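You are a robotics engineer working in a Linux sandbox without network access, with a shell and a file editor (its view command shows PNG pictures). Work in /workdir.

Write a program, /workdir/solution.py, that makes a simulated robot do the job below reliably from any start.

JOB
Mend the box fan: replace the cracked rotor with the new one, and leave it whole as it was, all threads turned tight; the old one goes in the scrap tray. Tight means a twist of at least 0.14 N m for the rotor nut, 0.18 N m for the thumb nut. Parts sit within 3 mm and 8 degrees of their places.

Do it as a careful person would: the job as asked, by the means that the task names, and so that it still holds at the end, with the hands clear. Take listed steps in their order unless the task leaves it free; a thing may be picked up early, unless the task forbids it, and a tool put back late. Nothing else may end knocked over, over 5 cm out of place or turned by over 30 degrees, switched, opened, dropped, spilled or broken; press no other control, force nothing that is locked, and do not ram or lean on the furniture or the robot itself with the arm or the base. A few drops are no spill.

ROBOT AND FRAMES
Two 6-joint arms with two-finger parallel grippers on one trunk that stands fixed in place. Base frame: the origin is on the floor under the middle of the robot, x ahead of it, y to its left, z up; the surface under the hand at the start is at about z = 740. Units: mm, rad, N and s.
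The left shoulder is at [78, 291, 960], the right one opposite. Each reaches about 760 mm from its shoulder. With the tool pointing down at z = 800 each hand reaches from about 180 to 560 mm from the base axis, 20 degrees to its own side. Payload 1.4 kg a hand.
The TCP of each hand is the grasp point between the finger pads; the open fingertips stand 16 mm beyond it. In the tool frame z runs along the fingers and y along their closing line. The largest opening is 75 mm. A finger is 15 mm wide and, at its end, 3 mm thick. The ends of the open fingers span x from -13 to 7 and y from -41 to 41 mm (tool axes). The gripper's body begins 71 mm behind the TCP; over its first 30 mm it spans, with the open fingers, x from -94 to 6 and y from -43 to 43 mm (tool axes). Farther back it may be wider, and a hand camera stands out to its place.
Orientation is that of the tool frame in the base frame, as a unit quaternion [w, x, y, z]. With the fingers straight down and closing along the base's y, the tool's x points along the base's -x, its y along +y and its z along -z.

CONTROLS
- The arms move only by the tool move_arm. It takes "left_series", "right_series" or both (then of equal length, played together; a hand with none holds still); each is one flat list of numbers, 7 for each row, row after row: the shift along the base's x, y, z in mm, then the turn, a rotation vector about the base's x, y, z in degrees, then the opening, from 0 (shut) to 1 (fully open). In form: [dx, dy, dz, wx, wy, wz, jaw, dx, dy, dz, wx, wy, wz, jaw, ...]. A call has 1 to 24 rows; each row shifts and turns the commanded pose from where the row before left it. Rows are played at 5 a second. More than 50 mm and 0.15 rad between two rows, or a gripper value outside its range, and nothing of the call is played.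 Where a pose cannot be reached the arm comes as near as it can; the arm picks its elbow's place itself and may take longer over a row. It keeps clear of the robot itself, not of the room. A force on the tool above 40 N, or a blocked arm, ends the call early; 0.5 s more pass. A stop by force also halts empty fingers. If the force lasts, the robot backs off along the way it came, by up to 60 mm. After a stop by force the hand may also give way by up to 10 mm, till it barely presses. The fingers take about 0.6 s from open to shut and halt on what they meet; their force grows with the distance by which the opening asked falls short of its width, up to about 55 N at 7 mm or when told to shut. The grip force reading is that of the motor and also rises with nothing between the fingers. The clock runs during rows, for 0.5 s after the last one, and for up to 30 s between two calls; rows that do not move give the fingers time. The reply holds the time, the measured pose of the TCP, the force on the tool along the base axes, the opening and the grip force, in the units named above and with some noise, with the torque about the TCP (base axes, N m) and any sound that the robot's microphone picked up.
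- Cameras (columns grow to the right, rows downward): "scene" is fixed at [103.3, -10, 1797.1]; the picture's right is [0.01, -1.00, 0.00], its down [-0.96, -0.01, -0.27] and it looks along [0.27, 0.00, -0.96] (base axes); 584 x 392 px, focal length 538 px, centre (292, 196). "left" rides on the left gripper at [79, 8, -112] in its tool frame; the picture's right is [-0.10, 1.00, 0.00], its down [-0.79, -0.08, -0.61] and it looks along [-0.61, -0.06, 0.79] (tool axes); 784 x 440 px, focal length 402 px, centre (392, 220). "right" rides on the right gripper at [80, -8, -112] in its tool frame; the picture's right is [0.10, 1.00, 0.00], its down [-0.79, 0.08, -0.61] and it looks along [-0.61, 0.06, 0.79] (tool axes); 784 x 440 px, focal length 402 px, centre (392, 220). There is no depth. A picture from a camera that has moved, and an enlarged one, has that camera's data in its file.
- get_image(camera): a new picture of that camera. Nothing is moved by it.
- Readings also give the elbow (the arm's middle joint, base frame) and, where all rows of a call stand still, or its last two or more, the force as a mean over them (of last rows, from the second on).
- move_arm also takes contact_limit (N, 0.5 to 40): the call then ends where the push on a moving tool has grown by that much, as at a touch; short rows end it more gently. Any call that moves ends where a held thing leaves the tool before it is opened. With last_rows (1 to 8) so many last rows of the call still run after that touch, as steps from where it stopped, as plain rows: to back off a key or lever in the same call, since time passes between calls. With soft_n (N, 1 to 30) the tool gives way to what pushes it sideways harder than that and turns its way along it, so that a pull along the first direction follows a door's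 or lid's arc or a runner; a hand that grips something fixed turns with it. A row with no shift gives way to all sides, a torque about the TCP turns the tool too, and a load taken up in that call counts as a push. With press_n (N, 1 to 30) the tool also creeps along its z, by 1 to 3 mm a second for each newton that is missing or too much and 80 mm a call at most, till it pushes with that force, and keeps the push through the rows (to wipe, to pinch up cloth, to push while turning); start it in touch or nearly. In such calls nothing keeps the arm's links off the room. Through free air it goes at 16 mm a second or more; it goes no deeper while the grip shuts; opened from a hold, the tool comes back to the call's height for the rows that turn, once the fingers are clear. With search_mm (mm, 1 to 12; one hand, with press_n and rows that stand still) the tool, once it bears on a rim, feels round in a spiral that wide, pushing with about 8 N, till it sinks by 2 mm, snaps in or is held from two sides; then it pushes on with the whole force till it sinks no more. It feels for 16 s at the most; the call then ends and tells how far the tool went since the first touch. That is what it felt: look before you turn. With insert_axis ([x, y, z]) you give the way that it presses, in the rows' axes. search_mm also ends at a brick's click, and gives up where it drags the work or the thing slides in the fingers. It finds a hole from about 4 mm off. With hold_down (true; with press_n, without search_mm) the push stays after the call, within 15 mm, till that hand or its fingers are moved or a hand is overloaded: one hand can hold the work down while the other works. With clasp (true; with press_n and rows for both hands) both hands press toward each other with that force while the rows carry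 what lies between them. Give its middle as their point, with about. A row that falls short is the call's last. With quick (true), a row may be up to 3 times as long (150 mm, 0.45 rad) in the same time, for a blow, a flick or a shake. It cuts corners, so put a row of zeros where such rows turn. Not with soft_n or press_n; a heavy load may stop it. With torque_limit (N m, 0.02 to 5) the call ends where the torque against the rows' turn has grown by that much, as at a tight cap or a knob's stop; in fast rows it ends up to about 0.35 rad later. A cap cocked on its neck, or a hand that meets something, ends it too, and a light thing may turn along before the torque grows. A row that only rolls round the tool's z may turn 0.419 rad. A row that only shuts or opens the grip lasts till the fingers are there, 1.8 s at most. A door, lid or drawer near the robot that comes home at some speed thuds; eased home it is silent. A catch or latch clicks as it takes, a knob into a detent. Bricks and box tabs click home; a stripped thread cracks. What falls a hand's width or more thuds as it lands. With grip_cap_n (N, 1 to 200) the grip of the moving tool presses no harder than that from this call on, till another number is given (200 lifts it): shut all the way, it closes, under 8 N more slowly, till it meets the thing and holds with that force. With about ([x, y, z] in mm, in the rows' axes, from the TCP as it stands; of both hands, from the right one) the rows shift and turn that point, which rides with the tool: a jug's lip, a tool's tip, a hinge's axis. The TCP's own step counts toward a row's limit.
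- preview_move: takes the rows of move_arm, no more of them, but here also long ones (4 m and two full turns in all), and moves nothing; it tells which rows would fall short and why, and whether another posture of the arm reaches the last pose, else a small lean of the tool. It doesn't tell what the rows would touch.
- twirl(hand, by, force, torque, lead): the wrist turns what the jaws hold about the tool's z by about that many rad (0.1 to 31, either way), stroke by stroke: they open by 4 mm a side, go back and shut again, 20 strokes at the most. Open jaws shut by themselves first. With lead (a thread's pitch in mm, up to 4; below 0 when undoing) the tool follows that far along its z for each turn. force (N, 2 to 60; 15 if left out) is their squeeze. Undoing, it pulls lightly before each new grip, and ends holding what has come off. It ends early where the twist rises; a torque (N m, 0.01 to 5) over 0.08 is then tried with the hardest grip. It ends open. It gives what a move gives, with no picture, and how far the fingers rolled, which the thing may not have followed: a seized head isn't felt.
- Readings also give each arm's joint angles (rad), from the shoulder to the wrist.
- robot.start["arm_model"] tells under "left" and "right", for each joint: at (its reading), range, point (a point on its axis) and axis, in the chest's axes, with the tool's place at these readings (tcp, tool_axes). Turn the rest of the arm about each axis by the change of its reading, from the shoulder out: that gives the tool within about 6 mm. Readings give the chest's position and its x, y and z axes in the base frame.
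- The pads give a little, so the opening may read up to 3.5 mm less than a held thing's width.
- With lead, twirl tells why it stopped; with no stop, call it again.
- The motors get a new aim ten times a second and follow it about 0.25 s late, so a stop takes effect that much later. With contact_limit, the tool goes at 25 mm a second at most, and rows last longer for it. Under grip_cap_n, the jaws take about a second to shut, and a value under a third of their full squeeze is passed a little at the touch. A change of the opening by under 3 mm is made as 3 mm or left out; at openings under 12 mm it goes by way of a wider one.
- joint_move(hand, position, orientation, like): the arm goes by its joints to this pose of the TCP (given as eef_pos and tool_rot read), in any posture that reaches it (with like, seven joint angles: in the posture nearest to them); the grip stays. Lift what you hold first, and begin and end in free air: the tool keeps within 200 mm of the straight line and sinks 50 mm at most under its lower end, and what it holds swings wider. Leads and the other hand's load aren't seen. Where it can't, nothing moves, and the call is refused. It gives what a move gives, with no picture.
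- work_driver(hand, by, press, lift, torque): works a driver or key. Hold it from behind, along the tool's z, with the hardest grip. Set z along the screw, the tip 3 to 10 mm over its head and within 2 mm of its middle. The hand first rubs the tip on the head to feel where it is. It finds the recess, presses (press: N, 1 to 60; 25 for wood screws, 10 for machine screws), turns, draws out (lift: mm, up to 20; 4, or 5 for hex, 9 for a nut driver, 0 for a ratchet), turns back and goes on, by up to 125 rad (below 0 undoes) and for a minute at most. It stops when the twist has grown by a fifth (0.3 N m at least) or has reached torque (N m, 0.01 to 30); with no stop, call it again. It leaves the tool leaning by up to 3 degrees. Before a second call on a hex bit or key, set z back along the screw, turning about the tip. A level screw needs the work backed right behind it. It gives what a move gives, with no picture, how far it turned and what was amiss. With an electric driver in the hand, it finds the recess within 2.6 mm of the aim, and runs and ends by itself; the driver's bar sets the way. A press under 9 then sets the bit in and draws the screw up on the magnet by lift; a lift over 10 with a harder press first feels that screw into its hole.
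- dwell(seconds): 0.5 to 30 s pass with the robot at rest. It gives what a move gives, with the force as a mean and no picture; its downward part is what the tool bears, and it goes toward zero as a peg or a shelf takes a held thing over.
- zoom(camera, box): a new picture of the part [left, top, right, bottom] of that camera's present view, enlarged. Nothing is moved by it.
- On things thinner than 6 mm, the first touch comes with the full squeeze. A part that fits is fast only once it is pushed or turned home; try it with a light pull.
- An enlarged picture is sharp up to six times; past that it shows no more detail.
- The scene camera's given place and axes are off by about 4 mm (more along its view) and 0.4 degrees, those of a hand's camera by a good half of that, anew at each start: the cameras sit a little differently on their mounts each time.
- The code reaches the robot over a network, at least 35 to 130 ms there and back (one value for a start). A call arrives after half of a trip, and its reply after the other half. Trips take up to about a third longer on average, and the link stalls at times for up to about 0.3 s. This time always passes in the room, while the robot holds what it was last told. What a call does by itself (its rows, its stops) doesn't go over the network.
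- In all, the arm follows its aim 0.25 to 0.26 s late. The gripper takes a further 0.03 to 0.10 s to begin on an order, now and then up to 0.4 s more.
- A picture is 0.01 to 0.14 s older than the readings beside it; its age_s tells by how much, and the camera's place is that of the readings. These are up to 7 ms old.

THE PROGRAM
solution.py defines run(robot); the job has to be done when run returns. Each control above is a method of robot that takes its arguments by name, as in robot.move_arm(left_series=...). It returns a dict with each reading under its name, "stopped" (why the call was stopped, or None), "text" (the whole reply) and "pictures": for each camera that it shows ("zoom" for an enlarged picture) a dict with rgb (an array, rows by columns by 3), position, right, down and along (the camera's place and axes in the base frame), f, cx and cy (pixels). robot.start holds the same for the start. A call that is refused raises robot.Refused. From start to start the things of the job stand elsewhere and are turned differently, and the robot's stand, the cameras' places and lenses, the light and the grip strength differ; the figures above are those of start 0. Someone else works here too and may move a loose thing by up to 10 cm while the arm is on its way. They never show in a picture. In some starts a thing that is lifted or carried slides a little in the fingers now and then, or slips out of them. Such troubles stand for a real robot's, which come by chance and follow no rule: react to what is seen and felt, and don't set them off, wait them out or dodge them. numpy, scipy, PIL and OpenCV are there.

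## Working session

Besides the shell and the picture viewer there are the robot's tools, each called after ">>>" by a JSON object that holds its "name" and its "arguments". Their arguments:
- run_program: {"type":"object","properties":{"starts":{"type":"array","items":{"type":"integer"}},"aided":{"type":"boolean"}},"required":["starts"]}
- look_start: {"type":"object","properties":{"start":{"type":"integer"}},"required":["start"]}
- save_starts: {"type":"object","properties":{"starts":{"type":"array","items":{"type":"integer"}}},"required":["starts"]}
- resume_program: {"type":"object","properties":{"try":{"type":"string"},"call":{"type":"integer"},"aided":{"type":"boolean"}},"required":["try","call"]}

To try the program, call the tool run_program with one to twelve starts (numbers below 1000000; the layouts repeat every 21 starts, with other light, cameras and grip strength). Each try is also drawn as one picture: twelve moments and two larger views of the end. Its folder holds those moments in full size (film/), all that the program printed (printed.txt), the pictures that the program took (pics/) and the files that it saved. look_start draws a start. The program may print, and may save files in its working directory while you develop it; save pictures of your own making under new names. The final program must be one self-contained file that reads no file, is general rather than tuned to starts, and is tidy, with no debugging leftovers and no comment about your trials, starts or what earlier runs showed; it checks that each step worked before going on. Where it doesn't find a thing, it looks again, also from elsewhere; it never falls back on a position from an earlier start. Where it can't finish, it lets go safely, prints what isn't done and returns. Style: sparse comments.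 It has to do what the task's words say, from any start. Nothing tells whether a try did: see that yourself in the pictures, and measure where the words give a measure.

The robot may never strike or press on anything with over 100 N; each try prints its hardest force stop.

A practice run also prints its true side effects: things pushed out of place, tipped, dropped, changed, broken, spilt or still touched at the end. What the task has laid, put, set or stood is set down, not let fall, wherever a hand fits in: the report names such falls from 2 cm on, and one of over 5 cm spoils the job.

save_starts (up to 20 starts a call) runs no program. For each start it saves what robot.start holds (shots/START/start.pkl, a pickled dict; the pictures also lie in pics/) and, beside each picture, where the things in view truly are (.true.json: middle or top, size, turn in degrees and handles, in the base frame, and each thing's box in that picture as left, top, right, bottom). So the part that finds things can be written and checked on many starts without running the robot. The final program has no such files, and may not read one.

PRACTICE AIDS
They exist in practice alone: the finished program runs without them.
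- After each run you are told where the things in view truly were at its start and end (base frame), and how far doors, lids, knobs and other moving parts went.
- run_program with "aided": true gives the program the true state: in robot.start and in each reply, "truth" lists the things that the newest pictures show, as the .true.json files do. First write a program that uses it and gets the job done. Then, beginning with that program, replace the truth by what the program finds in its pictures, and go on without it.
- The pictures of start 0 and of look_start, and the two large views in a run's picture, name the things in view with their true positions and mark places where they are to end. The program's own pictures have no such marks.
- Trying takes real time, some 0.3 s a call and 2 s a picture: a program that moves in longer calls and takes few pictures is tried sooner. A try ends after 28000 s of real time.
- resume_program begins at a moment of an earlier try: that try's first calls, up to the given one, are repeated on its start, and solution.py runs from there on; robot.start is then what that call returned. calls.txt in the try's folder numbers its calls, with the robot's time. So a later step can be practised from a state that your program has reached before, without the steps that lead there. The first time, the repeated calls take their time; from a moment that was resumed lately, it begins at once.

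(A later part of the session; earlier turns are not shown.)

```bash
cd /workdir && cat src/c_arm.py
```

```text
# ---------------------------------------------------------------- the arms

GRIP = Pose([-1.5, 0, 10])
FULL_GAP = 75.0
CARRY_HEIGHT = TABLE + 122
CAMERA_LEAST_X, CAMERA_LEAST_RADIUS = 178.0, 150.0
TOUCH = 10.0


def aim(point, yaw, pitch):
    """Pose of the grip point, the fingers down and the wrist leaning by pitch toward the camera's side."""
    return Pose(point, spin(yaw) @ rot([0, -np.radians(pitch), 0]) @ np.diag([-1.0, 1, -1]))


def tool_yaw(pose):
    return heading(pose.R[:, 1]) - 90


def hand_shape(gap):
    """Points on the outside of the open fingers, the gripper's body and the camera."""
    front, back = [[6, 3, 17], [6, 8, -12], [6, 26, -56]], [[-9, 3, 12], [-30, 6, -12], [-55, 8, -40]]
    finger = np.vstack([np.linspace(a, b, 9) for edge in (front, back) for a, b in zip(edge, edge[1:])])
    finger = np.vstack([finger, finger * [1, 0, 1]]) + [0, gap / 2, 0]
    body = block(np.linspace(-94, 6, 6), np.linspace(-48, 48, 6), (-68,))
    camera = block((-24, 24), (-28, 0, 28), (-24, 24)) + CAMERA_MOUNT.t * [1, 0, 1]
    return np.vstack([finger, finger * [1, -1, 1], body, camera]) - GRIP.t


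class Chain:
    """Kinematics of one arm, up to the grip point."""

    def __init__(self, start, side):
        model = start["arm_model"][side]
        chest = Pose(start["chest position"], np.array(start["chest axes"]).T)
        self.used = [i for i, (low, high) in enumerate(model["range"]) if high > low]
        self.home = np.array(model["at"])[self.used]
        self.limits = np.array(model["range"])[self.used]
        self.points = chest(model["point"])[self.used]
        self.axes = unit(np.array(model["axis"])[self.used] @ chest.R.T)
        self.grip = chest @ Pose(model["tcp"], rot(rotvec(np.array(model["tool_axes"]).T))) @ GRIP

    def forward(self, joints):
        """The grip's pose and its Jacobian."""
        link, axes, points = Pose(), [], []
        for axis, point, turn in zip(self.axes, self.points, rot(self.axes * (joints - self.home)[:, None])):
            axes.append(link.R @ axis)
            points.append(link(point))
            link = link @ Pose(point - turn @ point, turn)
        pose = link @ self.grip
        return pose, np.vstack([np.cross(axes, pose.t - points).T, np.transpose(axes)])

    def inverse(self, goal, joints):
        scale = np.array([1, 1, 1, 200, 200, 200])
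        for _ in range(30):
            pose, jacobian = self.forward(joints)
            miss, jacobian = pose.step_to(goal, pose.t) * scale, jacobian * scale[:, None]
            if np.linalg.norm(miss) < 0.1:
                break
            step = np.linalg.solve(jacobian.T @ jacobian + 25 * np.eye(6), jacobian.T @ miss)
            joints = joints + step / max(1, np.abs(step).max() / 0.4)
        inside = (joints > self.limits[:, 0] + 0.08).all() and (joints < self.limits[:, 1] - 0.08).all()
        return joints, np.linalg.norm(miss) < 0.5 and inside and joints[2] > 0.6


class Drift:
    """Kalman filter of how the true grip pose, taken against the fan's case, differs from the reading.

    States: offset, slope and play of each joint; shift of the tool; shift and turn of the base; the case's slack.
    """

    PLAY = np.radians([0.2, 0.12, 0.15, 0.15, 0.15, 0.2])
    SLACK = np.array([0.7, 0.7, np.radians(0.5)])
    MIDDLE = np.array([0.7, 0.7, 1.3, 1.1, 1.57, 0.5])

    def __init__(self, chain):
        self.chain, self.last, self.pivot = chain, chain.home, np.zeros(3)
        self.state = np.zeros(28)
        self.cov = self.first_cov = np.diag(np.concatenate([
            np.radians([1.5, 1.5, 1.5, 2.5, 2, 3] + [0.3] * 6), self.PLAY,
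            [1, 1, 1, 20, 20, 5, np.radians(3)], self.SLACK]) ** 2)

    def doubt(self):
        self.cov = self.cov + 0.15 * self.first_cov

    def memory(self, joints):
        return np.exp(-np.abs(joints - self.last) / 0.25)

    def correct(self, reading, joints):
        """The likely true pose, and its slopes by the states."""
        offset, slope, play, tool, base, slack = np.split(self.state, [6, 12, 18, 21, 25])
        lever = joints - self.MIDDLE
        plain, _ = self.chain.forward(joints)
        bent, jacobian = self.chain.forward(joints + offset + slope * lever + play * self.memory(joints))
        pose = Pose(reading.t + bent.t - plain.t + bent.R @ tool, bent.R @ plain.R.T @ reading.R)
        pose = pose.nudged(np.array([*(base[:2] + slack[:2]), base[2], 0, 0, base[3] + slack[2]]), self.pivot)
        frame = np.column_stack([np.eye(6, 3), np.concatenate([np.cross(UP, pose.t - self.pivot), UP])])
        return pose, np.hstack([jacobian, jacobian * lever, jacobian, np.eye(6, 3) @ bent.R, frame, frame[:, [0, 1, 3]]])

    def advance(self, reading, joints):
        """Let play and slack wander; returns the covariance of the pose."""
        keep = np.concatenate([np.ones(12), self.memory(joints), np.ones(7), np.full(3, 0.85)])
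        size = np.concatenate([np.zeros(12), self.PLAY, np.zeros(7), self.SLACK])
        self.state, self.last = self.state * keep, joints
        self.cov = self.cov * np.outer(keep, keep) + np.diag((1.1 - keep ** 2) * size ** 2)
        slopes = self.correct(reading, joints)[1]
        return slopes @ self.cov @ slopes.T

    def learn(self, reading, joints, seen, seen_cov):
        for _ in range(3):
            pose, slopes = self.correct(reading, joints)
            prior = slopes @ self.cov @ slopes.T
            gain = self.cov @ slopes.T @ np.linalg.inv(prior)
            self.state = self.state + gain @ pose.step_to(seen, pose.t)
        shrink = np.eye(28) - gain @ slopes
        self.cov = shrink @ self.cov @ shrink.T + gain @ seen_cov @ gain.T


class Hand:
    def __init__(self, robot, side):
        self.robot, self.side, self.mirror = robot, side, 1 if side == "left" else -1
        self.chain = Chain(robot.start, side)
        self.drift = Drift(self.chain)
        flip = np.diag([1, self.mirror, 1])
        self.mount = Pose(flip @ CAMERA_MOUNT.t, flip @ CAMERA_MOUNT.R @ np.diag([self.mirror, 1, 1]))
        self.read(robot.start)
        self.command, self.asked_gap = self.reading, FULL_GAP
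        self.gain, self.resting = None, False
        self.part, self.hold, self.pitch = None, None, None

    def read(self, reply):
        w, x, y, z = reply[self.side + "_tool_rot"]
        self.reading = Pose(reply[self.side + "_eef_pos"], Rotation.from_quat([x, y, z, w]).as_matrix()) @ GRIP
        self.joints = np.array(reply[self.side + "_joint angles"])[self.chain.used]
        self.gap, self.squeeze = reply[self.side + "_opening"], reply[self.side + "_grasp_force"]
        self.twist = reply[self.side + "_wrist_torque"][2]

    @property
    def pose(self):
        return self.drift.correct(self.reading, self.joints)[0]

    @property
    def camera(self):
        return self.eye(self.pose)

    def eye(self, grip):
        return grip @ GRIP.inverse() @ self.mount

    def bearing(self, point):
        return heading(point - self.chain.points[0])

    def distance(self, point):
        return apart(point, self.chain.points[0])

    def grips(self, part):
        return self.squeeze > 8 and part.width + 2.5 > self.gap > (part.height - 4 if part.toppled else part.width - 2.5)

    def load(self):
        """The solids of the held part."""
        return [(self.pose @ self.hold)(solid) for solid in self.part.solids] if self.part else []

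    def solve(self, goal, joints=None):
        """The reading at which the grip is truly at the goal, its joints, and whether the arm can go there."""
        reading = goal
        if joints is None:
            joints = self.chain.inverse(aim(goal.t, self.bearing(goal.t), 20), self.chain.home)[0]
        for _ in range(3):
            joints, fine = self.chain.inverse(reading, joints)
            error = self.drift.correct(reading, joints)[0] @ reading.inverse()
            reading = error.inverse() @ goal
        camera = self.eye(reading).t
        return reading, joints, fine and camera[0] > CAMERA_LEAST_X and self.distance(camera) > CAMERA_LEAST_RADIUS

    def comes_down(self, goal):
        """Whether the hand can work at a pose, with the elbow well bent, and rise straight from it."""
        if self.distance(goal.t) > 640:
            return False
        _, joints, fine = self.solve(goal)
        return fine and joints[2] > 0.85 and self.solve(Pose(at_height(goal.t, CARRY_HEIGHT), goal.R), joints)[2]

    def sweep(self, point, pitch):
        """The range of yaw through which the tool can turn about an upright axis."""
        middle, ends = self.bearing(point), []
        for side in (-1, 1):
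            reach = 0
            for step in (54, 27, 14, 7, 4):
                reach += step * self.comes_down(aim(point, middle + side * (reach + step), pitch))
            ends.append(middle + side * reach)
        return ends

    def path(self, start, goal, step=45.0, turn=8.0):
        yaws = [self.bearing(p.t) + wrap(tool_yaw(p) - self.bearing(p.t)) for p in (start, goal)]
        lean = spin(-yaws[0]) @ start.R
        bend = rotvec(spin(-yaws[1]) @ goal.R @ lean.T)
        angle = np.hypot(yaws[1] - yaws[0], np.degrees(np.linalg.norm(bend)))
        count = int(np.ceil(max(np.linalg.norm(goal.t - start.t) / step, angle / turn, 0.5)))
        return [Pose(start.t + s * (goal.t - start.t), spin(yaws[0] + s * (yaws[1] - yaws[0])) @ rot(s * bend) @ lean)
                for s in np.arange(1, count + 1) / count]

    def play(self, steps, **options):
        """Play poses and finger gaps. Returns whether a limit given in the options ended the move."""
        rows, joints = [], self.joints
        for step in steps:
            move, count = np.zeros(6), 1
            if isinstance(step, Pose):
                goal, joints, _ = self.solve(step, joints)
                before, after = self.command @ GRIP.inverse(), goal @ GRIP.inverse()
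                move = before.step_to(after, before.t) * np.repeat([1, 180 / np.pi], 3)
                count = int(max(np.linalg.norm(move[:3]) / 49, np.linalg.norm(move[3:]) / 8.5)
                            / (3 if options.get("quick") else 1)) + 1
                self.command = goal
            else:
                self.asked_gap = step
            rows += [[*(move / count), self.asked_gap / FULL_GAP]] * count
        self.resting = False
        for first in range(0, len(rows), 24):
            options[self.side + "_series"] = np.ravel(rows[first:first + 24]).tolist()
            reply = self.robot.move_arm(**options)
            self.read(reply)
            if reply["stopped"] or "out of reach" in reply["text"]:
                self.command, self.asked_gap = self.reading, rows[first][6] * FULL_GAP
                if "was asked" in (reply["stopped"] or "") or "torque" in (reply["stopped"] or ""):
                    return True
                raise Trouble(reply["stopped"] or "a pose is out of reach")
            if re.search(self.side + r" [a-z ]*leant", reply["text"]):
                raise Trouble(f"the {self.side} arm touches something")
        return False

    def go(self, goal, step=45.0, **options):
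        return self.play(self.path(self.pose, goal, step, 22 if options.get("quick") else 8), **options)

    def feel(self, goal, step, limit=TOUCH):
        """Go gently; returns whether something stopped the tool. Friction fakes a touch, but not twice in a place."""
        stops = []
        while self.go(goal, step, contact_limit=limit):
            stops.append(self.pose.t)
            if len(stops) > 5 or len(stops) > 1 and np.linalg.norm(stops[-1] - stops[-2]) < 1.5:
                return True
        return False

    def travel(self, goal, gap=None):
        """Up, across and down to a pose in free air."""
        route = [goal]
        if apart(self.pose.t, goal.t) > 12 or abs(wrap(tool_yaw(self.pose) - tool_yaw(goal))) > 10:
            self.rise()
            route.insert(0, goal + UP * max(0, CARRY_HEIGHT - goal.t[2]))
        route.insert(0, self.pose)
        steps = [] if gap is None or gap == self.asked_gap else [gap]
        for a, b in zip(route, route[1:]):
            if np.linalg.norm(a.step_to(b, a.t)) > 1e-3:
                steps += self.path(a, b, 45, 8 if self.part else 20)
        self.play(steps, quick=not self.part)
        self.catch_up(0.5)

    def catch_up(self, share):
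        """Take the lag of the free tool into account from now on."""
        self.command = self.command.nudged(share * self.command.step_to(self.reading, self.command.t), self.command.t)

    def settle(self, goal, within=0.6, tries=4):
        """Work off the lag; returns whether there was none to begin with."""
        for count in range(tries):
            miss = self.pose.step_to(goal, goal.t)
            if np.linalg.norm(miss[:2]) < within and abs(miss[2]) < 2 * within and np.linalg.norm(miss[3:]) < within / 70:
                return count == 0
            self.catch_up(0.7)
            self.go(goal)
        return False

    def rise(self):
        if self.pose.t[2] < CARRY_HEIGHT - 5:
            self.go(Pose(at_height(self.pose.t, CARRY_HEIGHT), self.pose.R))

    def let_go(self):
        gap, self.part = self.part.width + (11 if self.part.mounted else 18), None
        self.play([gap, gap])

    def rest(self):
        if not self.resting:
            self.travel(aim([330, 335 * self.mirror, TABLE + 270], 0, 15))
            self.resting = True

    def look(self, fingers=False):
        self.read(self.robot.dwell(seconds=0.5))
        view = View(self.robot.get_image(camera=self.side)["pictures"][self.side], self.camera, self.gain)
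        self.gain = view.gain
        if not fingers:
            mask_fingers(view, self.mount, self.gap, self.mirror)
        return view

    def calibrate(self):
        """Find from the fingers' outline how the camera sits on its mount."""
        view = self.look(fingers=True)
        view.camera = self.mount
        fit = Fit(view, lambda eye: finger_edges(self.gap, self.mirror), Pose(), spread([2.5] * 3, [0.17] * 3),
                  self.mount.t, reaches=(22, 14, 8, 4, 2, 2))
        if fit.share > 0.6:
            self.mount = fit.pose.inverse() @ self.mount
        return fit.share > 0.6
```

```bash
cd /workdir && cat src/d_scene.py
```

```text
# ---------------------------------------------------------------- what stands where

LOOKOUTS = [(340, 120, 200, -15, -8), (330, 330, 200, 0, -8), (400, 360, 200, 15, 5), (400, 250, 220, -35, 0)]


class Scene:
    """The fan, its parts and the bare table, as far as the hand cameras have seen them."""

    def __init__(self, robot, hands):
        self.robot, self.hands = robot, hands
        self.thumb_nuts = [ThumbNut("thumb nut", DARK, stud + 63 * UP) for stud in STUDS]
        self.guard = Guard("guard", GREEN, 60 * UP)
        self.rotor_nut = RotorNut("rotor nut", ORANGE, 43.7 * UP)
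        self.old_rotor = Rotor("cracked rotor", BROWN, 22 * UP)
        self.new_rotor = Rotor("new rotor", PALE, 22 * UP, mounted=False)
        self.tray = Tray("scrap tray", RED, mounted=False)
        self.parts = [*self.thumb_nuts, self.guard, self.rotor_nut, self.old_rotor, self.new_rotor, self.tray]
        self.fan = None
        self.bare = np.zeros(GRID.shape[:2], bool)

    def seat(self, part):
        return self.fan(part.seat + UP * part.rise)

    def held(self):
        return [hand.part for hand in self.hands if hand.part]

    def lying(self):
        return [part for part in self.parts if not (part.mounted or part.lost or part in self.held())]

    def alone(self, hand):
        for other_hand in self.hands:
            if other_hand is not hand:
                other_hand.rest()

    def lookouts(self, hands=None):
        """Visit high poses from which the whole table shows."""
        for hand in hands or self.hands:
            self.alone(hand)
            for x, y, z, yaw, pitch in LOOKOUTS:
                hand.travel(aim([x, y * hand.mirror, TABLE + z], yaw * hand.mirror, pitch))
                yield hand

    # ------------------------------------------------------------ the fan

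    def fan_model(self, eye):
        return fan_edges(eye, hole=self.guard in self.lying())

    def spot_fan(self, hand):
        view = hand.look()
        for place in view.spots(GREEN, TABLE + CASE_TOP, 85, (110, 140), 3, 0.1):
            yaws = range(-90, 90, 10) if self.fan is None else self.fan.yaw + np.arange(-40, 41, 10)
            rough = align(view, fan_patches, [standing(at_height(place, TABLE), yaw) for yaw in yaws], 48)
            fit = Fit(view, self.fan_model, rough, spread([15] * 3, [5, 5, 8]), rough.t, reaches=(12, 8, 5, 3, 2, 2))
            if fit.share > 0.65 and fit.good > 100:
                level = fit.pose.nudged(np.concatenate([np.zeros(3), np.cross(fit.pose.R[:, 2], UP)]), hand.pose.t)
                self.fan = standing(at_height(level.t, TABLE), level.yaw)
                for each in self.hands:
                    each.drift.pivot = self.fan.t
                for part in self.parts:
                    if part.mounted:
                        part.pose = standing(self.seat(part), self.fan.yaw)
                return True
        return False

    def find_fan(self):
        if not any(map(self.spot_fan, itertools.chain(self.hands, self.lookouts()))):
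            raise Trouble("the fan is nowhere to be seen")

    def hunt(self, view, cov, pivot):
        """Fit the fan from starts all round the expected pose."""
        def fit_from(start):
            return Fit(view, self.fan_model, self.fan, cov, pivot, start, (12, 8, 5, 3, 2, 2))

        fit = best(map(fit_from, (self.fan, align(view, fan_patches, [self.fan], 80))))
        for radius in (7, 3.5):
            if fit.share < 0.85:
                fit = best([fit, *(fit_from(fit.pose + view.camera.R @ shift) for shift in ring(radius, 0, 6))])
        return fit

    def look(self, hand):
        """Take a picture; where the fan shows in it, correct the hand's pose by it."""
        view = hand.look()
        cov = hand.drift.advance(hand.reading, hand.joints)
        view.camera, pose = hand.camera, hand.pose
        hidden = [nut.pose(solid) for nut in self.thumb_nuts if nut.mounted for solid in nut.solids]
        rest = view.without(hidden + hand.load())
        fit = Fit(rest, self.fan_model, self.fan, cov, pose.t)
        if fit.share < 0.82 and fit.visible > 30:
            far = self.hunt(rest, cov + spread([6] * 3, [1.5] * 3), pose.t)
            fit = best([fit, Fit(rest, self.fan_model, self.fan, cov, pose.t, far.pose)])
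            if far.share > 0.75 and far.good > max(60, 1.1 * fit.good):
                hand.drift.doubt()
                fit = far
        view.shows_fan = (fit.share > 0.72 and fit.good > 35) or (fit.share > 0.55 and fit.good > 70)
        if view.shows_fan:
            hand.drift.learn(hand.reading, hand.joints, self.fan @ fit.pose.inverse() @ pose, fit.cov)
            view.camera = hand.camera
        return view

    def sight(self, hand):
        view = self.look(hand)
        if not view.shows_fan:
            raise Trouble("the fan is not where it was")
        return view

    def gauge(self, view, nut):
        """How far a nut stands over its seat, or None if it can't be made out."""
        expected = standing(self.seat(nut))
        fit = Fit(view, nut.edges, expected, spread([0.3, 0.3, 3], [0.3, 0.3, 0.1]), expected.t, reaches=(12, 6, 3, 2, 2))
        if view.shows_fan and fit.share > 0.5 and fit.good > 15:
            return nut.rise + fit.pose.t[2] - expected.t[2]
        return None

    # ------------------------------------------------------------ loose things

    def screens(self, eye, point):
        """The solids of the fan and the tray, where they may stand between the eye and a point outside them."""
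        solids = []
        for pose, solid in ((self.fan, FAN_BOX), (self.tray.pose, self.tray.solids[0])):
            if pose is not None:
                here, there = (SIDES @ pose.inverse()(each) > solid[:, 0].max() for each in (point, eye))
                if here.any() and not (here & there).any():
                    solids.append(pose(solid))
        return solids

    def match(self, view, part, poses, span):
        """Fit a part that lies about in one of the poses; None if it doesn't."""
        if part is not self.tray:
            view = view.without(self.screens(view.camera.t, poses[0].t))
        rough = align(view, part.patches, poses, span, 2 if part.radius < 20 else 4, slide=True)
        cov = spread([6, 6, 2.5], [0.7, 0.7, 12 if rough.tilt > 30 else 6 if part.period else 0.1])
        fit = best(Fit(view, part.edges, start, cov, start(UP * part.height / 2)) for start in (rough, poses[0]))
        return fit if fit.share > part.enough and fit.good > 20 and np.trace(fit.cov[:2, :2]) < 25 else None

    def places(self, view, part):
        """Where something of a part's colour and size shows, apart from what is known."""
        height, inner, outer = part.mark
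        known = [each for each in self.lying() if each is not part and each.tint is part.tint]
        return [place for place in view.without([self.fan(FAN_SOLID)]).spots(part.tint, TABLE + height, inner, outer)
                if all(apart(place, each.pose.t) > 20 for each in known)]

    def follow(self, view, part):
        """Update the pose of a loose thing that lies about where it did; returns whether it does."""
        fit = self.match(view, part, [part.pose if part.toppled else standing(part.pose.t, part.pose.yaw)], 24)
        if fit:
            part.pose = fit.pose
        return bool(fit)

    def locate(self, view, part):
        """Look for a loose thing all over a view; returns whether it shows there."""
        if not part.lost and self.follow(view, part):
            return True
        for place in self.places(view, part):
            if fit := self.match(view, part, part.rests(place), 40):
                part.pose, part.lost = fit.pose, False
                return True
        return False

    def examine(self, nut, place):
        """Tell from three sides how a nut lies at a place; returns whether it is there at all."""
        hand = min(self.hands, key=lambda each: each.distance(place))
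        poses = [aim(at_height(place, CARRY_HEIGHT) - 70 * spin(yaw)[:, 0], yaw, 25)
                 for yaw in hand.bearing(place) + np.arange(-90, 91, 15)]
        poses = [pose for pose in poses if hand.solve(pose)[2]]
        poses = [pose for pose in poses if not any(covered(place[None], solid, hand.eye(pose).t, 8)[0]
                                                   for solid in self.screens(hand.eye(pose).t, place))] or poses
        if not poses:
            return False
        self.alone(hand)
        views = []
        for index in sorted({0, len(poses) // 2, len(poses) - 1}):
            hand.travel(poses[index])
            views.append(self.look(hand))
        guesses = [[fit for view in views if (fit := self.match(view, nut, [rest], 24))] for rest in nut.rests(place)]
        scores = [sum(fit.share - 0.4 + 0.03 * (fit.pose.tilt < 30) for fit in fits) for fits in guesses]
        if max(scores) > 0.22 * len(views):
            nut.pose = best(guesses[np.argmax(scores)]).pose
            nut.lost, nut.toppled = False, nut.pose.tilt > 30
        return not nut.lost

    def overview(self):
        """A picture from the fixed camera, with the arms out of the way."""
        for hand in self.hands:
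            hand.rest()
        picture = self.robot.get_image(camera="scene")["pictures"]["scene"]
        axes = np.array([picture[axis] for axis in ("right", "down", "along")])
        view = View(picture, Pose(picture["position"], rot(rotvec(axes.T))))
        rough = align(view, fan_patches, [self.fan], 24, 2)
        fit = Fit(view, self.fan_model, rough, spread([5] * 3, [0.3, 0.3, 3]), rough.t, reaches=(3, 2, 2))
        if fit.share > 0.4:
            view.camera = self.fan @ fit.pose.inverse() @ view.camera
        return view.without([solid for hand in self.hands for solid in hand.load()])

    def glances(self, place):
        """Views in which a lost thing may show, first from over the place where it was last."""
        hands = self.hands
        if place is not None:
            hands = sorted(hands, key=lambda each: each.distance(place))
            hand, yaw = hands[0], hands[0].bearing(place)
            self.alone(hand)
            for back in (40, 110, -40):
                pose = aim(at_height(place, TABLE + 170) - back * spin(yaw)[:, 0], yaw, 5)
                if hand.solve(pose)[2]:
                    hand.travel(pose)
                    yield self.look(hand).without(hand.load())
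        yield self.overview()
        for hand in self.lookouts(hands):
            yield self.look(hand).without(hand.load())

    def search(self, part):
        last, part.lost, tried = part.pose and part.pose(UP * part.height / 2), True, []
        if part.toppled and self.examine(part, last):
            return
        for view in self.glances(last):
            if not part.travel and self.locate(view, part):
                return
            for place in self.places(view, part) if part.travel else []:
                if all(apart(place, each) > 15 for each in tried):
                    tried.append(place)
                    if self.examine(part, place):
                        return
        raise Trouble(f"the {part.name} is nowhere to be seen")

    def survey(self):
        for hand in self.lookouts():
            view = self.look(hand)
            self.bare |= view.chart(TABLE_TOP, TABLE)[0] > 0.5
            for part in (self.new_rotor, self.tray):
                if part.lost:
                    self.locate(view, part)

    def inspect(self, view, hand):
        """Measure how the held part sits between the fingers; returns whether it could be made out."""
        part, grip = hand.part, hand.pose
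        expected = grip @ hand.hold
        cov = spread([1.5, 0.4, 1.5], [0.5, 2, 3 if part.period else 0.1], spin(tool_yaw(grip)))
        fit = Fit(view, part.edges, expected, cov, grip.t)
        if fit.share < part.enough and part.period:
            poses = [expected @ standing([0, 0, 0], yaw) for yaw in np.arange(-0.5, 0.5, 1 / 16) * part.period]
            expected = max(poses, key=lambda pose: Fit(view, part.edges, pose, cov, grip.t, reaches=(8, 3)).good)
            fit = Fit(view, part.edges, expected, cov, grip.t)
        if fit.share > part.enough:
            hand.hold = grip.inverse() @ fit.pose
        part.pose = grip @ hand.hold
        return fit.share > part.enough

    # ------------------------------------------------------------ room

    def room(self, but):
        """For each place of the grid, the distance to whatever isn't bare table."""
        local = np.abs(self.fan.inverse()(GRID))
        bare = cv2.morphologyEx(self.bare.astype(np.uint8), cv2.MORPH_CLOSE, np.ones((3, 3))) > 0
        bare &= (local[..., 0] > PLATE[0]) | (local[..., 1] > PLATE[1])
        for part in self.lying():
            if part is self.tray:
                bare &= np.abs(part.pose.inverse()(GRID)[..., :2]).max(-1) > part.half
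            elif part is not but:
                bare &= apart(GRID, part.pose.t) > part.radius
        return CELL * cv2.distanceTransform(np.pad(bare, 1).astype(np.uint8), cv2.DIST_L2, 5)[1:-1, 1:-1]

    def clearance(self, grip, part):
        """How far a hand that opens just wide enough for the part stays from the other things."""
        points = grip(hand_shape(part.width + 10))
        local = np.abs(self.fan.inverse()(points))
        gaps = [(local - corner).max(1) for corner in ((PLATE[0], PLATE[1], 26), (CASE_HALF + 2, CASE_HALF + 2, 89))]
        for each in self.lying():
            local = each.pose.inverse()(points)
            if each is self.tray:
                gaps.append(np.maximum(np.abs(np.abs(local[:, :2]).max(1) - each.half + 2) - 3, local[:, 2] - each.height))
            elif each is not part:
                gaps.append(np.maximum(apart(local, 0) - each.radius, local[:, 2] - each.height))
        return np.min(gaps)

    def taken(self, view, spot, part, hand):
        """Whether something unforeseen shows where a part is to be set down."""
        known = [each.pose(solid * 1.1) for each in self.lying() for solid in each.solids]
        rest = view.without(known + [self.fan(FAN_SOLID), *hand.load(), part.pose(lathe((part.radius, 0), (part.radius, 4)))])
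        match, seen = rest.chart(BLUE, TABLE)
        covered_cells = cv2.morphologyEx((seen & (match < 0.3)).astype(np.uint8), cv2.MORPH_OPEN, np.ones((5, 5))) > 0
        return (covered_cells & (apart(GRID, spot) < part.radius + 15)).any()
```

```bash
cd /workdir && cat src/e_job.py
```

```text
# ---------------------------------------------------------------- turning nuts

PITCHES = (15, 20, 25, 30)
LEANS = (38, 32, 26)


def facing(hand, point, pitch, fan):
    """The yaw within reach at which a hand over a point of the fan sees most of it."""
    bearing = hand.bearing(point)
    best = heading(fan.t - point) if apart(fan.t, point) > 20 else bearing
    yaws = sorted(bearing + np.arange(-75, 76, 15), key=lambda yaw: abs(wrap(yaw - best)))
    return next((yaw for yaw in yaws if hand.comes_down(aim(point, yaw, pitch))), bearing)


class Turner:
    """A hand that turns one nut stroke by stroke; sense 1 undoes it, -1 does it up."""

    def __init__(self, scene, nut, sense):
        self.scene, self.nut = scene, nut
        point = scene.seat(nut) + UP * nut.grip
        options = [(hand, pitch, hand.sweep(point, pitch)) for hand in scene.hands for pitch in PITCHES]
        self.hand, self.pitch, ends = max(
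            options, key=lambda o: o[2][1] - o[2][0] - 4 * o[1] - 0.1 * o[0].distance(point))
        self.start, self.end = ends[::sense]
        self.span = abs(self.end - self.start) / 360
        if self.span < 0.1:
            raise Trouble(f"a {nut.name} is out of reach")
        self.open = nut.width + 11

    def at(self, yaw, lift=0.0):
        return aim(self.scene.seat(self.nut) + UP * (self.nut.grip + lift), yaw, self.pitch)

    def arc(self, start, end, step, feed=0.0):
        shares = np.linspace(0, 1, int(abs(end - start) / step) + 2)[1:]
        return [self.at(start + s * (end - start), s * feed) for s in shares]

    def arrive(self):
        hand, scene = self.hand, self.scene
        scene.alone(hand)
        high = CARRY_HEIGHT - self.at(0).t[2]
        first = facing(hand, self.at(0).t, self.pitch, scene.fan)
        hand.travel(self.at(first, high), self.open)
        scene.sight(hand)
        hand.go(self.at(first, 20), quick=True)
        for yaw in (self.end, self.start):
            hand.go(self.at(yaw, 20), quick=True)
            scene.look(hand)
        hand.settle(self.at(self.start, 20), 1.0)
        if hand.feel(self.at(self.start), 5):
            raise Trouble(f"the fingers did not get round a {self.nut.name}")
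        hand.settle(self.at(self.start), 1.0)

    def gauge(self):
        """Correct the counted height of the nut by the one that is seen."""
        seen = self.scene.gauge(self.scene.look(self.hand), self.nut)
        if seen is not None and abs(seen - self.nut.rise) > 1.0:
            self.shift(seen - self.nut.rise)
        return seen

    def shift(self, change):
        self.nut.rise = float(np.clip(self.nut.rise + change, 0, self.nut.travel))
        self.nut.pose = standing(self.scene.seat(self.nut))

    def stroke(self, step=22, turns=None, squeeze=None, **options):
        """Shut, turn, open and go back. Returns whether the twist stopped the turn."""
        hand, nut = self.hand, self.nut
        end = self.end if turns is None else self.start + (self.end - self.start) * min(1, turns / self.span)
        feed = np.clip(nut.rise + (end - self.start) / 360, 0, nut.travel) - nut.rise
        turn = self.arc(self.start, end, step, feed)
        steps = [nut.width - (squeeze or nut.squeeze), *turn, turn[-1]]
        if not options:
            self.shift(feed)
            hand.play([*steps, self.open, *self.arc(end, self.start, 22)], quick=True)
            stopped = False
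        else:
            stopped = hand.play(steps, quick=True, **options)
            end = self.start + wrap(tool_yaw(hand.pose) - (self.start + end) / 2) + (end - self.start) / 2
            self.shift((end - self.start) / 360)
            hand.play([hand.pose, self.open, *self.arc(end, self.start, 22)], quick=True)
        hand.catch_up(0.3)
        return stopped


# ---------------------------------------------------------------- the job

class Job:
    def __init__(self, robot):
        self.hands = [Hand(robot, "left"), Hand(robot, "right")]
        self.scene = Scene(robot, self.hands)

    def steps(self):
        scene = self.scene
        steps = [("look over the table", self.prepare, None)]
        for part in (*scene.thumb_nuts, scene.guard, scene.rotor_nut):
            steps.append((f"take off a {part.name}", self.take_off, part))
        steps.append(("lay the cracked rotor in the scrap tray", self.scrap, scene.old_rotor))
        for part in (scene.new_rotor, scene.rotor_nut, scene.guard, *(scene.thumb_nuts[k] for k in (0, 2, 1, 3))):
            steps.append((f"fit a {part.name}", self.put_on, part))
        return steps

    def prepare(self, _):
        for hand in self.hands:
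            hand.calibrate()
        self.scene.find_fan()
        for hand in self.hands:
            self.scene.look(hand)
        self.scene.survey()

    def holder(self, part):
        return next((hand for hand in self.hands if hand.part is part), None)

    # ------------------------------------------------------------ planning

    def stances(self, point):
        """Hands and pitches that reach a point, the easiest first."""
        options = [(hand, pitch) for hand in self.hands for pitch in PITCHES
                   if hand.comes_down(aim(point, hand.bearing(point), pitch))]
        return sorted(options, key=lambda o: o[0].distance(point) + 8 * o[1])

    def yaw_for(self, hand, pitch, point, part, yaws=None, least=9.0):
        """A yaw at which a hand can come down on a point, well clear of other things if it can be; or None."""
        if yaws is None:
            yaws = hand.bearing(point) + np.array([0, 20, -20, 40, -40, 60, -60, 80, -80, 100, -100])
        room = {yaw: 12 if part.mounted else min(12, self.scene.clearance(aim(point, yaw, pitch), part))
                for yaw in yaws if abs(wrap(yaw - hand.bearing(point))) <= 115}
        ranked = sorted(room, key=room.get, reverse=True)
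        return next((yaw for yaw in ranked if room[yaw] > least and hand.comes_down(aim(point, yaw, pitch))), None)

    def grip_yaw(self, hand, pitch, part):
        fan, yaws = self.scene.fan, None
        if part is self.scene.guard:
            usual = part.pose.yaw + hand.bearing(fan.t) - fan.yaw - wrap(hand.bearing(fan.t) - fan.yaw - 45, 90)
            yaws = [usual + quarter + off for off in (0, 20, -20) for quarter in (0, 90, -90, 180)]
        elif part.mounted:
            return facing(hand, part.handle, pitch, fan)
        return self.yaw_for(hand, pitch, part.handle, part, yaws, 1)

    def righting_grips(self, nut):
        """Hand, pitch, yaw and final pitch that bring a toppled nut nearer to upright, or at least lay it better."""
        tilt, hands = nut.pose.tilt, sorted(self.hands, key=lambda hand: hand.distance(nut.handle))
        head = heading(nut.pose.R[:, 2]) + (np.array([0, 10, -10]) if tilt < 150 else np.arange(0, 360, 30))
        for lean, hand, side in itertools.product(LEANS, hands, (-1, 1)):
            yaw = self.yaw_for(hand, side * lean, nut.handle, nut, head + 90 + 90 * side, 2)
            last = -side * min(LEANS[0], tilt - lean)
            if yaw is not None and self.free_spot(nut, [(hand, last)]):
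                yield hand, side * lean, yaw, last
        for hand, pitch in self.stances(nut.handle):
            yaws = [head[0] + quarter + off for off in (0, 15, -15, 30, -30) for quarter in (90, -90, 180, 0)]
            yaw = self.yaw_for(hand, pitch, nut.handle, nut, yaws, 1)
            if yaw is not None:
                yield hand, pitch, yaw, pitch

    def free_spot(self, part, stances):
        """A bare place for a part that all the stances can reach, with the yaw for the first; or None."""
        room, fan = self.scene.room(part), self.scene.fan.t
        cost = (apart(GRID, self.scene.seat(part)) - 3 * np.minimum(room - part.radius, 45)
                + 3 * np.maximum(GRID[..., 0] - fan[0] - 40, 0) + 4 * np.maximum(330 - GRID[..., 0], 0))
        for hand, _ in stances:
            cost += 2 * np.maximum(np.abs(hand.distance(GRID) - 350) - 80, 0)
        cost[(room < part.radius + part.margin) | (GRID[..., 0] < 290)] = np.inf
        loose = copy.copy(part)
        loose.mounted = False
        for _ in range(12):
            if np.isfinite(cost.min()):
                spot = GRID[np.unravel_index(cost.argmin(), cost.shape)] + UP * TABLE
                yaws = [self.yaw_for(hand, pitch, spot + UP * part.grip, loose) for hand, pitch in stances]
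                if None not in yaws:
                    return spot, yaws[0]
                cost[apart(GRID, spot) < 30] = np.inf
        return None

    # ------------------------------------------------------------ picking and placing

    def pick(self, part, hand, pitch, yaw):
        scene = self.scene

        def over(height):
            return aim(part.handle + UP * height, yaw, pitch)

        def refresh():
            if part.mounted:
                return scene.sight(hand)
            before = part.handle
            part.lost = not scene.follow(scene.look(hand), part) or apart(before, part.handle) > min(25, 0.6 * part.radius)
            if part.lost:
                raise Trouble(f"the {part.name} is not where it was")

        scene.alone(hand)
        gap = part.width + (11 if part.mounted else np.clip(2 * scene.clearance(over(0), part) + 4, 10, 24))
        if apart(hand.pose.t, part.pose.t) > 4 or hand.pose.t[2] > over(10).t[2]:
            hand.travel(over(max(50, CARRY_HEIGHT - over(0).t[2]) if part.mounted else 50), gap)
            refresh()
            hand.go(over(22))
            refresh()
            hand.settle(over(22), 1.0)
            if hand.feel(over(0), 5):
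                raise Trouble(f"the fingers did not get round the {part.name}")
        else:
            hand.go(over(0), quick=True)
        refresh()
        hand.settle(over(0))
        hand.play([(part.height if part.toppled else part.width) - part.squeeze] * 2)
        if not hand.grips(part):
            raise Trouble(f"the fingers missed the {part.name}")
        grip = hand.pose
        across = grip.R[:, 1]
        hand.part, hand.pitch = part, pitch
        hand.hold = grip.inverse() @ (part.pose + across * (across @ (grip.t - part.handle)))
        if part.mounted:
            self.draw_off(hand)
        else:
            hand.go(grip + UP * 25)
            self.check_hold(hand, scene.look(hand))

    def draw_off(self, hand):
        """Lift a part off the fan, after a short pull has shown that the case doesn't come along."""
        part, grip = hand.part, hand.pose
        fast = hand.feel(grip + UP * 6, 3, 1.5 * TOUCH)
        view = self.scene.look(hand)
        fast = fast or (part.travel and (not view.shows_fan or hand.pose.t[2] < grip.t[2] + 2))
        if fast or hand.feel(grip + UP * (part.stem + 6), 5, 1.5 * TOUCH):
            hand.go(grip)
            hand.let_go()
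            part.rise = max(0, part.rise - 0.5)
            raise Trouble(f"the {part.name} is still fast")
        part.mounted = False
        self.check_hold(hand, self.scene.sight(hand))

    def check_hold(self, hand, view):
        if not hand.grips(hand.part):
            raise Trouble(f"the {hand.part.name} slipped out of the fingers")
        self.scene.inspect(view, hand)

    def carrying(self, hand, point, yaw):
        """The pose of the grip that holds its part on a point, upright or as nearly as the hand can lean."""
        if hand.part.toppled:
            grip = aim(point, yaw, hand.pitch)
            return grip + UP * (point[2] - hand.part.lowest(grip @ hand.hold))
        grip = hand.hold.inverse()
        return standing(point, yaw - tool_yaw(grip)) @ grip

    def set_down(self, hand, spot, yaw):
        part = hand.part
        hand.go(self.carrying(hand, spot + UP * 12, yaw))
        self.check_hold(hand, self.scene.look(hand))
        hand.catch_up(1)
        touched = hand.feel(self.carrying(hand, spot - UP * 10, yaw), 3)
        pose = hand.pose @ hand.hold
        if touched and part.lowest(pose) > spot[2] + 9:
            raise Trouble(f"something is in the way of the {part.name}")
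        part.pose = standing(at_height(pose.t, part.lowest(pose)), pose.yaw)
        hand.let_go()

    def park(self, hand, others=()):
        scene, part = self.scene, hand.part
        place = self.free_spot(part, [(hand, hand.pitch), *others])
        if not place:
            raise Trouble(f"there is no room for the {part.name}")
        spot, yaw = place
        hand.travel(self.carrying(hand, at_height(spot, TABLE + 55), yaw))
        view = scene.look(hand)
        self.check_hold(hand, view)
        if scene.taken(view, spot, part, hand):
            scene.bare &= apart(GRID, spot) > part.radius + 10
            raise Trouble(f"the place for the {part.name} is taken")
        self.set_down(hand, spot, yaw)

    def insert(self, hand):
        scene, part = self.scene, hand.part
        part.rise = part.travel
        seat = scene.seat(part)
        yaw = facing(hand, seat + UP * part.grip, hand.pitch, scene.fan)

        def over(height, offset=0.0):
            askew = wrap(yaw - tool_yaw(hand.hold.inverse()) - scene.fan.yaw, 90) if part is scene.guard else 0
            return self.carrying(hand, seat + UP * height + spin(yaw)[:, 0] * offset, yaw - askew)

        hand.travel(Pose(at_height(over(0).t, CARRY_HEIGHT), over(0).R))
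        self.check_hold(hand, scene.sight(hand))
        for offset in (0, 0, 1.5, -1.5, 3, -3):
            hand.go(over(part.stem + 4, offset))
            for _ in range(4):
                self.check_hold(hand, scene.sight(hand))
                if hand.settle(over(part.stem + 4, offset), 0.5):
                    break
            hand.feel(over(-2, offset), 4)
            self.check_hold(hand, scene.sight(hand))
            if part.pose.t[2] < seat[2] + 2.5:
                part.mounted, part.pose = True, standing(seat, part.pose.yaw)
                hand.let_go()
                return
        raise Trouble(f"the {part.name} does not go on")

    # ------------------------------------------------------------ steps

    def loosen(self, nut):
        turner = Turner(self.scene, nut, 1)
        turner.arrive()
        for count in range(int(3 * nut.travel / turner.span)):
            if nut.rise < nut.travel:
                turner.stroke(squeeze=None if nut.rise else 7)
                if count % 3 == 2:
                    turner.gauge()
            else:
                for _ in range(round(0.6 / turner.span)):
                    turner.stroke()
                turner.gauge()
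                if nut.rise == nut.travel:
                    return turner.hand, turner.pitch
        raise Trouble(f"a {nut.name} does not come loose")

    def tighten(self, nut):
        turner = Turner(self.scene, nut, -1)
        turner.arrive()
        limit, squeeze = nut.twist + 0.14, None
        for count in range(int(3 * nut.travel / turner.span)):
            if nut.rise > turner.span + 0.6:
                turner.stroke()
                if count % 3 == 1:
                    turner.gauge()
            elif turner.stroke(10, None, squeeze, torque_limit=limit):
                turner.gauge()
                if nut.rise < 1 and turner.stroke(4, 0.1, squeeze, torque_limit=limit):
                    return
            elif turner.gauge() is not None and nut.rise == 0 and count > nut.travel / turner.span + 1:
                squeeze = 8
        raise Trouble(f"a {nut.name} does not get tight")

    def take_out(self, part, wanted):
        """Have a hand hold a part of the fan, in a stance that suits what comes next."""
        if part.lost or part.toppled:
            self.scene.search(part)
        if part.toppled:
            for hand, pitch, yaw, last in self.righting_grips(part):
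                self.pick(part, hand, pitch, yaw)
                hand.pitch = last
                return
        stances = [] if part.toppled else self.stances(part.handle)
        if part.mounted and part.travel:
            stances.insert(0, self.loosen(part))
        options = [(hand, pitch, self.grip_yaw(hand, pitch, part)) for hand, pitch in stances]
        options = [option for option in options if option[2] is not None]
        if not options:
            raise Trouble(f"the {part.name} is out of reach")
        self.pick(part, *next((option for option in options if wanted(*option[:2])), options[0]))

    def take_off(self, part):
        if not self.holder(part):
            self.take_out(part, lambda hand, pitch: self.free_spot(part, [(hand, pitch)]))
        self.park(self.holder(part))

    def bring(self, part, point):
        """Have the part in a hand that reaches a point, passing it over the table if need be."""
        stances = self.stances(point + UP * part.grip)
        for _ in range(6):
            if not self.holder(part):
                self.take_out(part, lambda *stance: stance in stances)
            hand = self.holder(part)
            if (hand, hand.pitch) in stances and not part.toppled:
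                return hand
            self.park(hand, [] if part.toppled else stances[:1])
        raise Trouble(f"the {part.name} can't be brought to its place")

    def watch_tray(self, hand):
        """Look at the tray from where a held rotor leaves its near rim in view."""
        tray = self.scene.tray
        before, yaw = tray.pose.t, hand.bearing(tray.pose.t)
        hand.travel(aim(at_height(before, TABLE + 135) - 70 * spin(yaw)[:, 0], yaw, 0))
        view = self.scene.look(hand)
        if hand.part:
            self.check_hold(hand, view)
        tray.lost = not self.scene.locate(view.without(hand.load()), tray)
        if tray.lost or apart(before, tray.pose.t) > 25:
            raise Trouble("the scrap tray is not where it was")
        return view

    def scrap(self, rotor):
        scene, tray = self.scene, self.scene.tray
        if tray.lost:
            scene.search(tray)
        hand = self.bring(rotor, tray.pose.t)
        self.watch_tray(hand)
        spot = tray.pose(UP * tray.floor)
        yaw = hand.bearing(spot)
        hand.travel(self.carrying(hand, spot + UP * 60, yaw))
        view = scene.look(hand)
        self.check_hold(hand, view)
        fit = scene.match(view.without(hand.load()), tray, [tray.pose], 24)
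        if not fit or apart(fit.pose.t, spot) > 12:
            raise Trouble("the scrap tray has shifted")
        self.set_down(hand, spot, yaw)
        rotor.lost = not scene.locate(self.watch_tray(hand), rotor)
        if rotor.lost or np.abs(tray.pose.inverse()(rotor.pose.t)).max() > tray.half - rotor.radius:
            raise Trouble("the cracked rotor does not lie in the tray")

    def put_on(self, part):
        if not part.mounted:
            self.insert(self.bring(part, self.scene.fan(part.seat)))
        if part.travel:
            self.tighten(part)

    def recover(self):
        """After trouble: note what has left the fingers, and get the hands into free air."""
        for hand in self.hands:
            hand.play([hand.asked_gap])
            if hand.part and (hand.part.mounted or not hand.grips(hand.part)):
                hand.part.lost = not hand.part.mounted
                hand.part = None
            if not hand.part and hand.asked_gap < FULL_GAP:
                hand.play([hand.pose, min(FULL_GAP, hand.gap + 10)])
            hand.rise()

    def attempt(self, action, part):
        for count in range(6):
            try:
                if count:
                    self.recover()
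                action(part)
                return True
            except (Trouble, self.scene.robot.Refused) as trouble:
                print("Trouble:", trouble)
        return False

    def withdraw(self, _):
        self.recover()
        for hand in self.hands:
            if hand.part:
                self.park(hand)
            hand.rest()


def run(robot):
    job = Job(robot)
    steps = job.steps()
    while steps and job.attempt(*steps[0][1:]):
        steps.pop(0)
    job.attempt(job.withdraw, None)
    print("Not done: " + "; ".join(step[0] for step in steps) if steps else "The fan is mended.")
```

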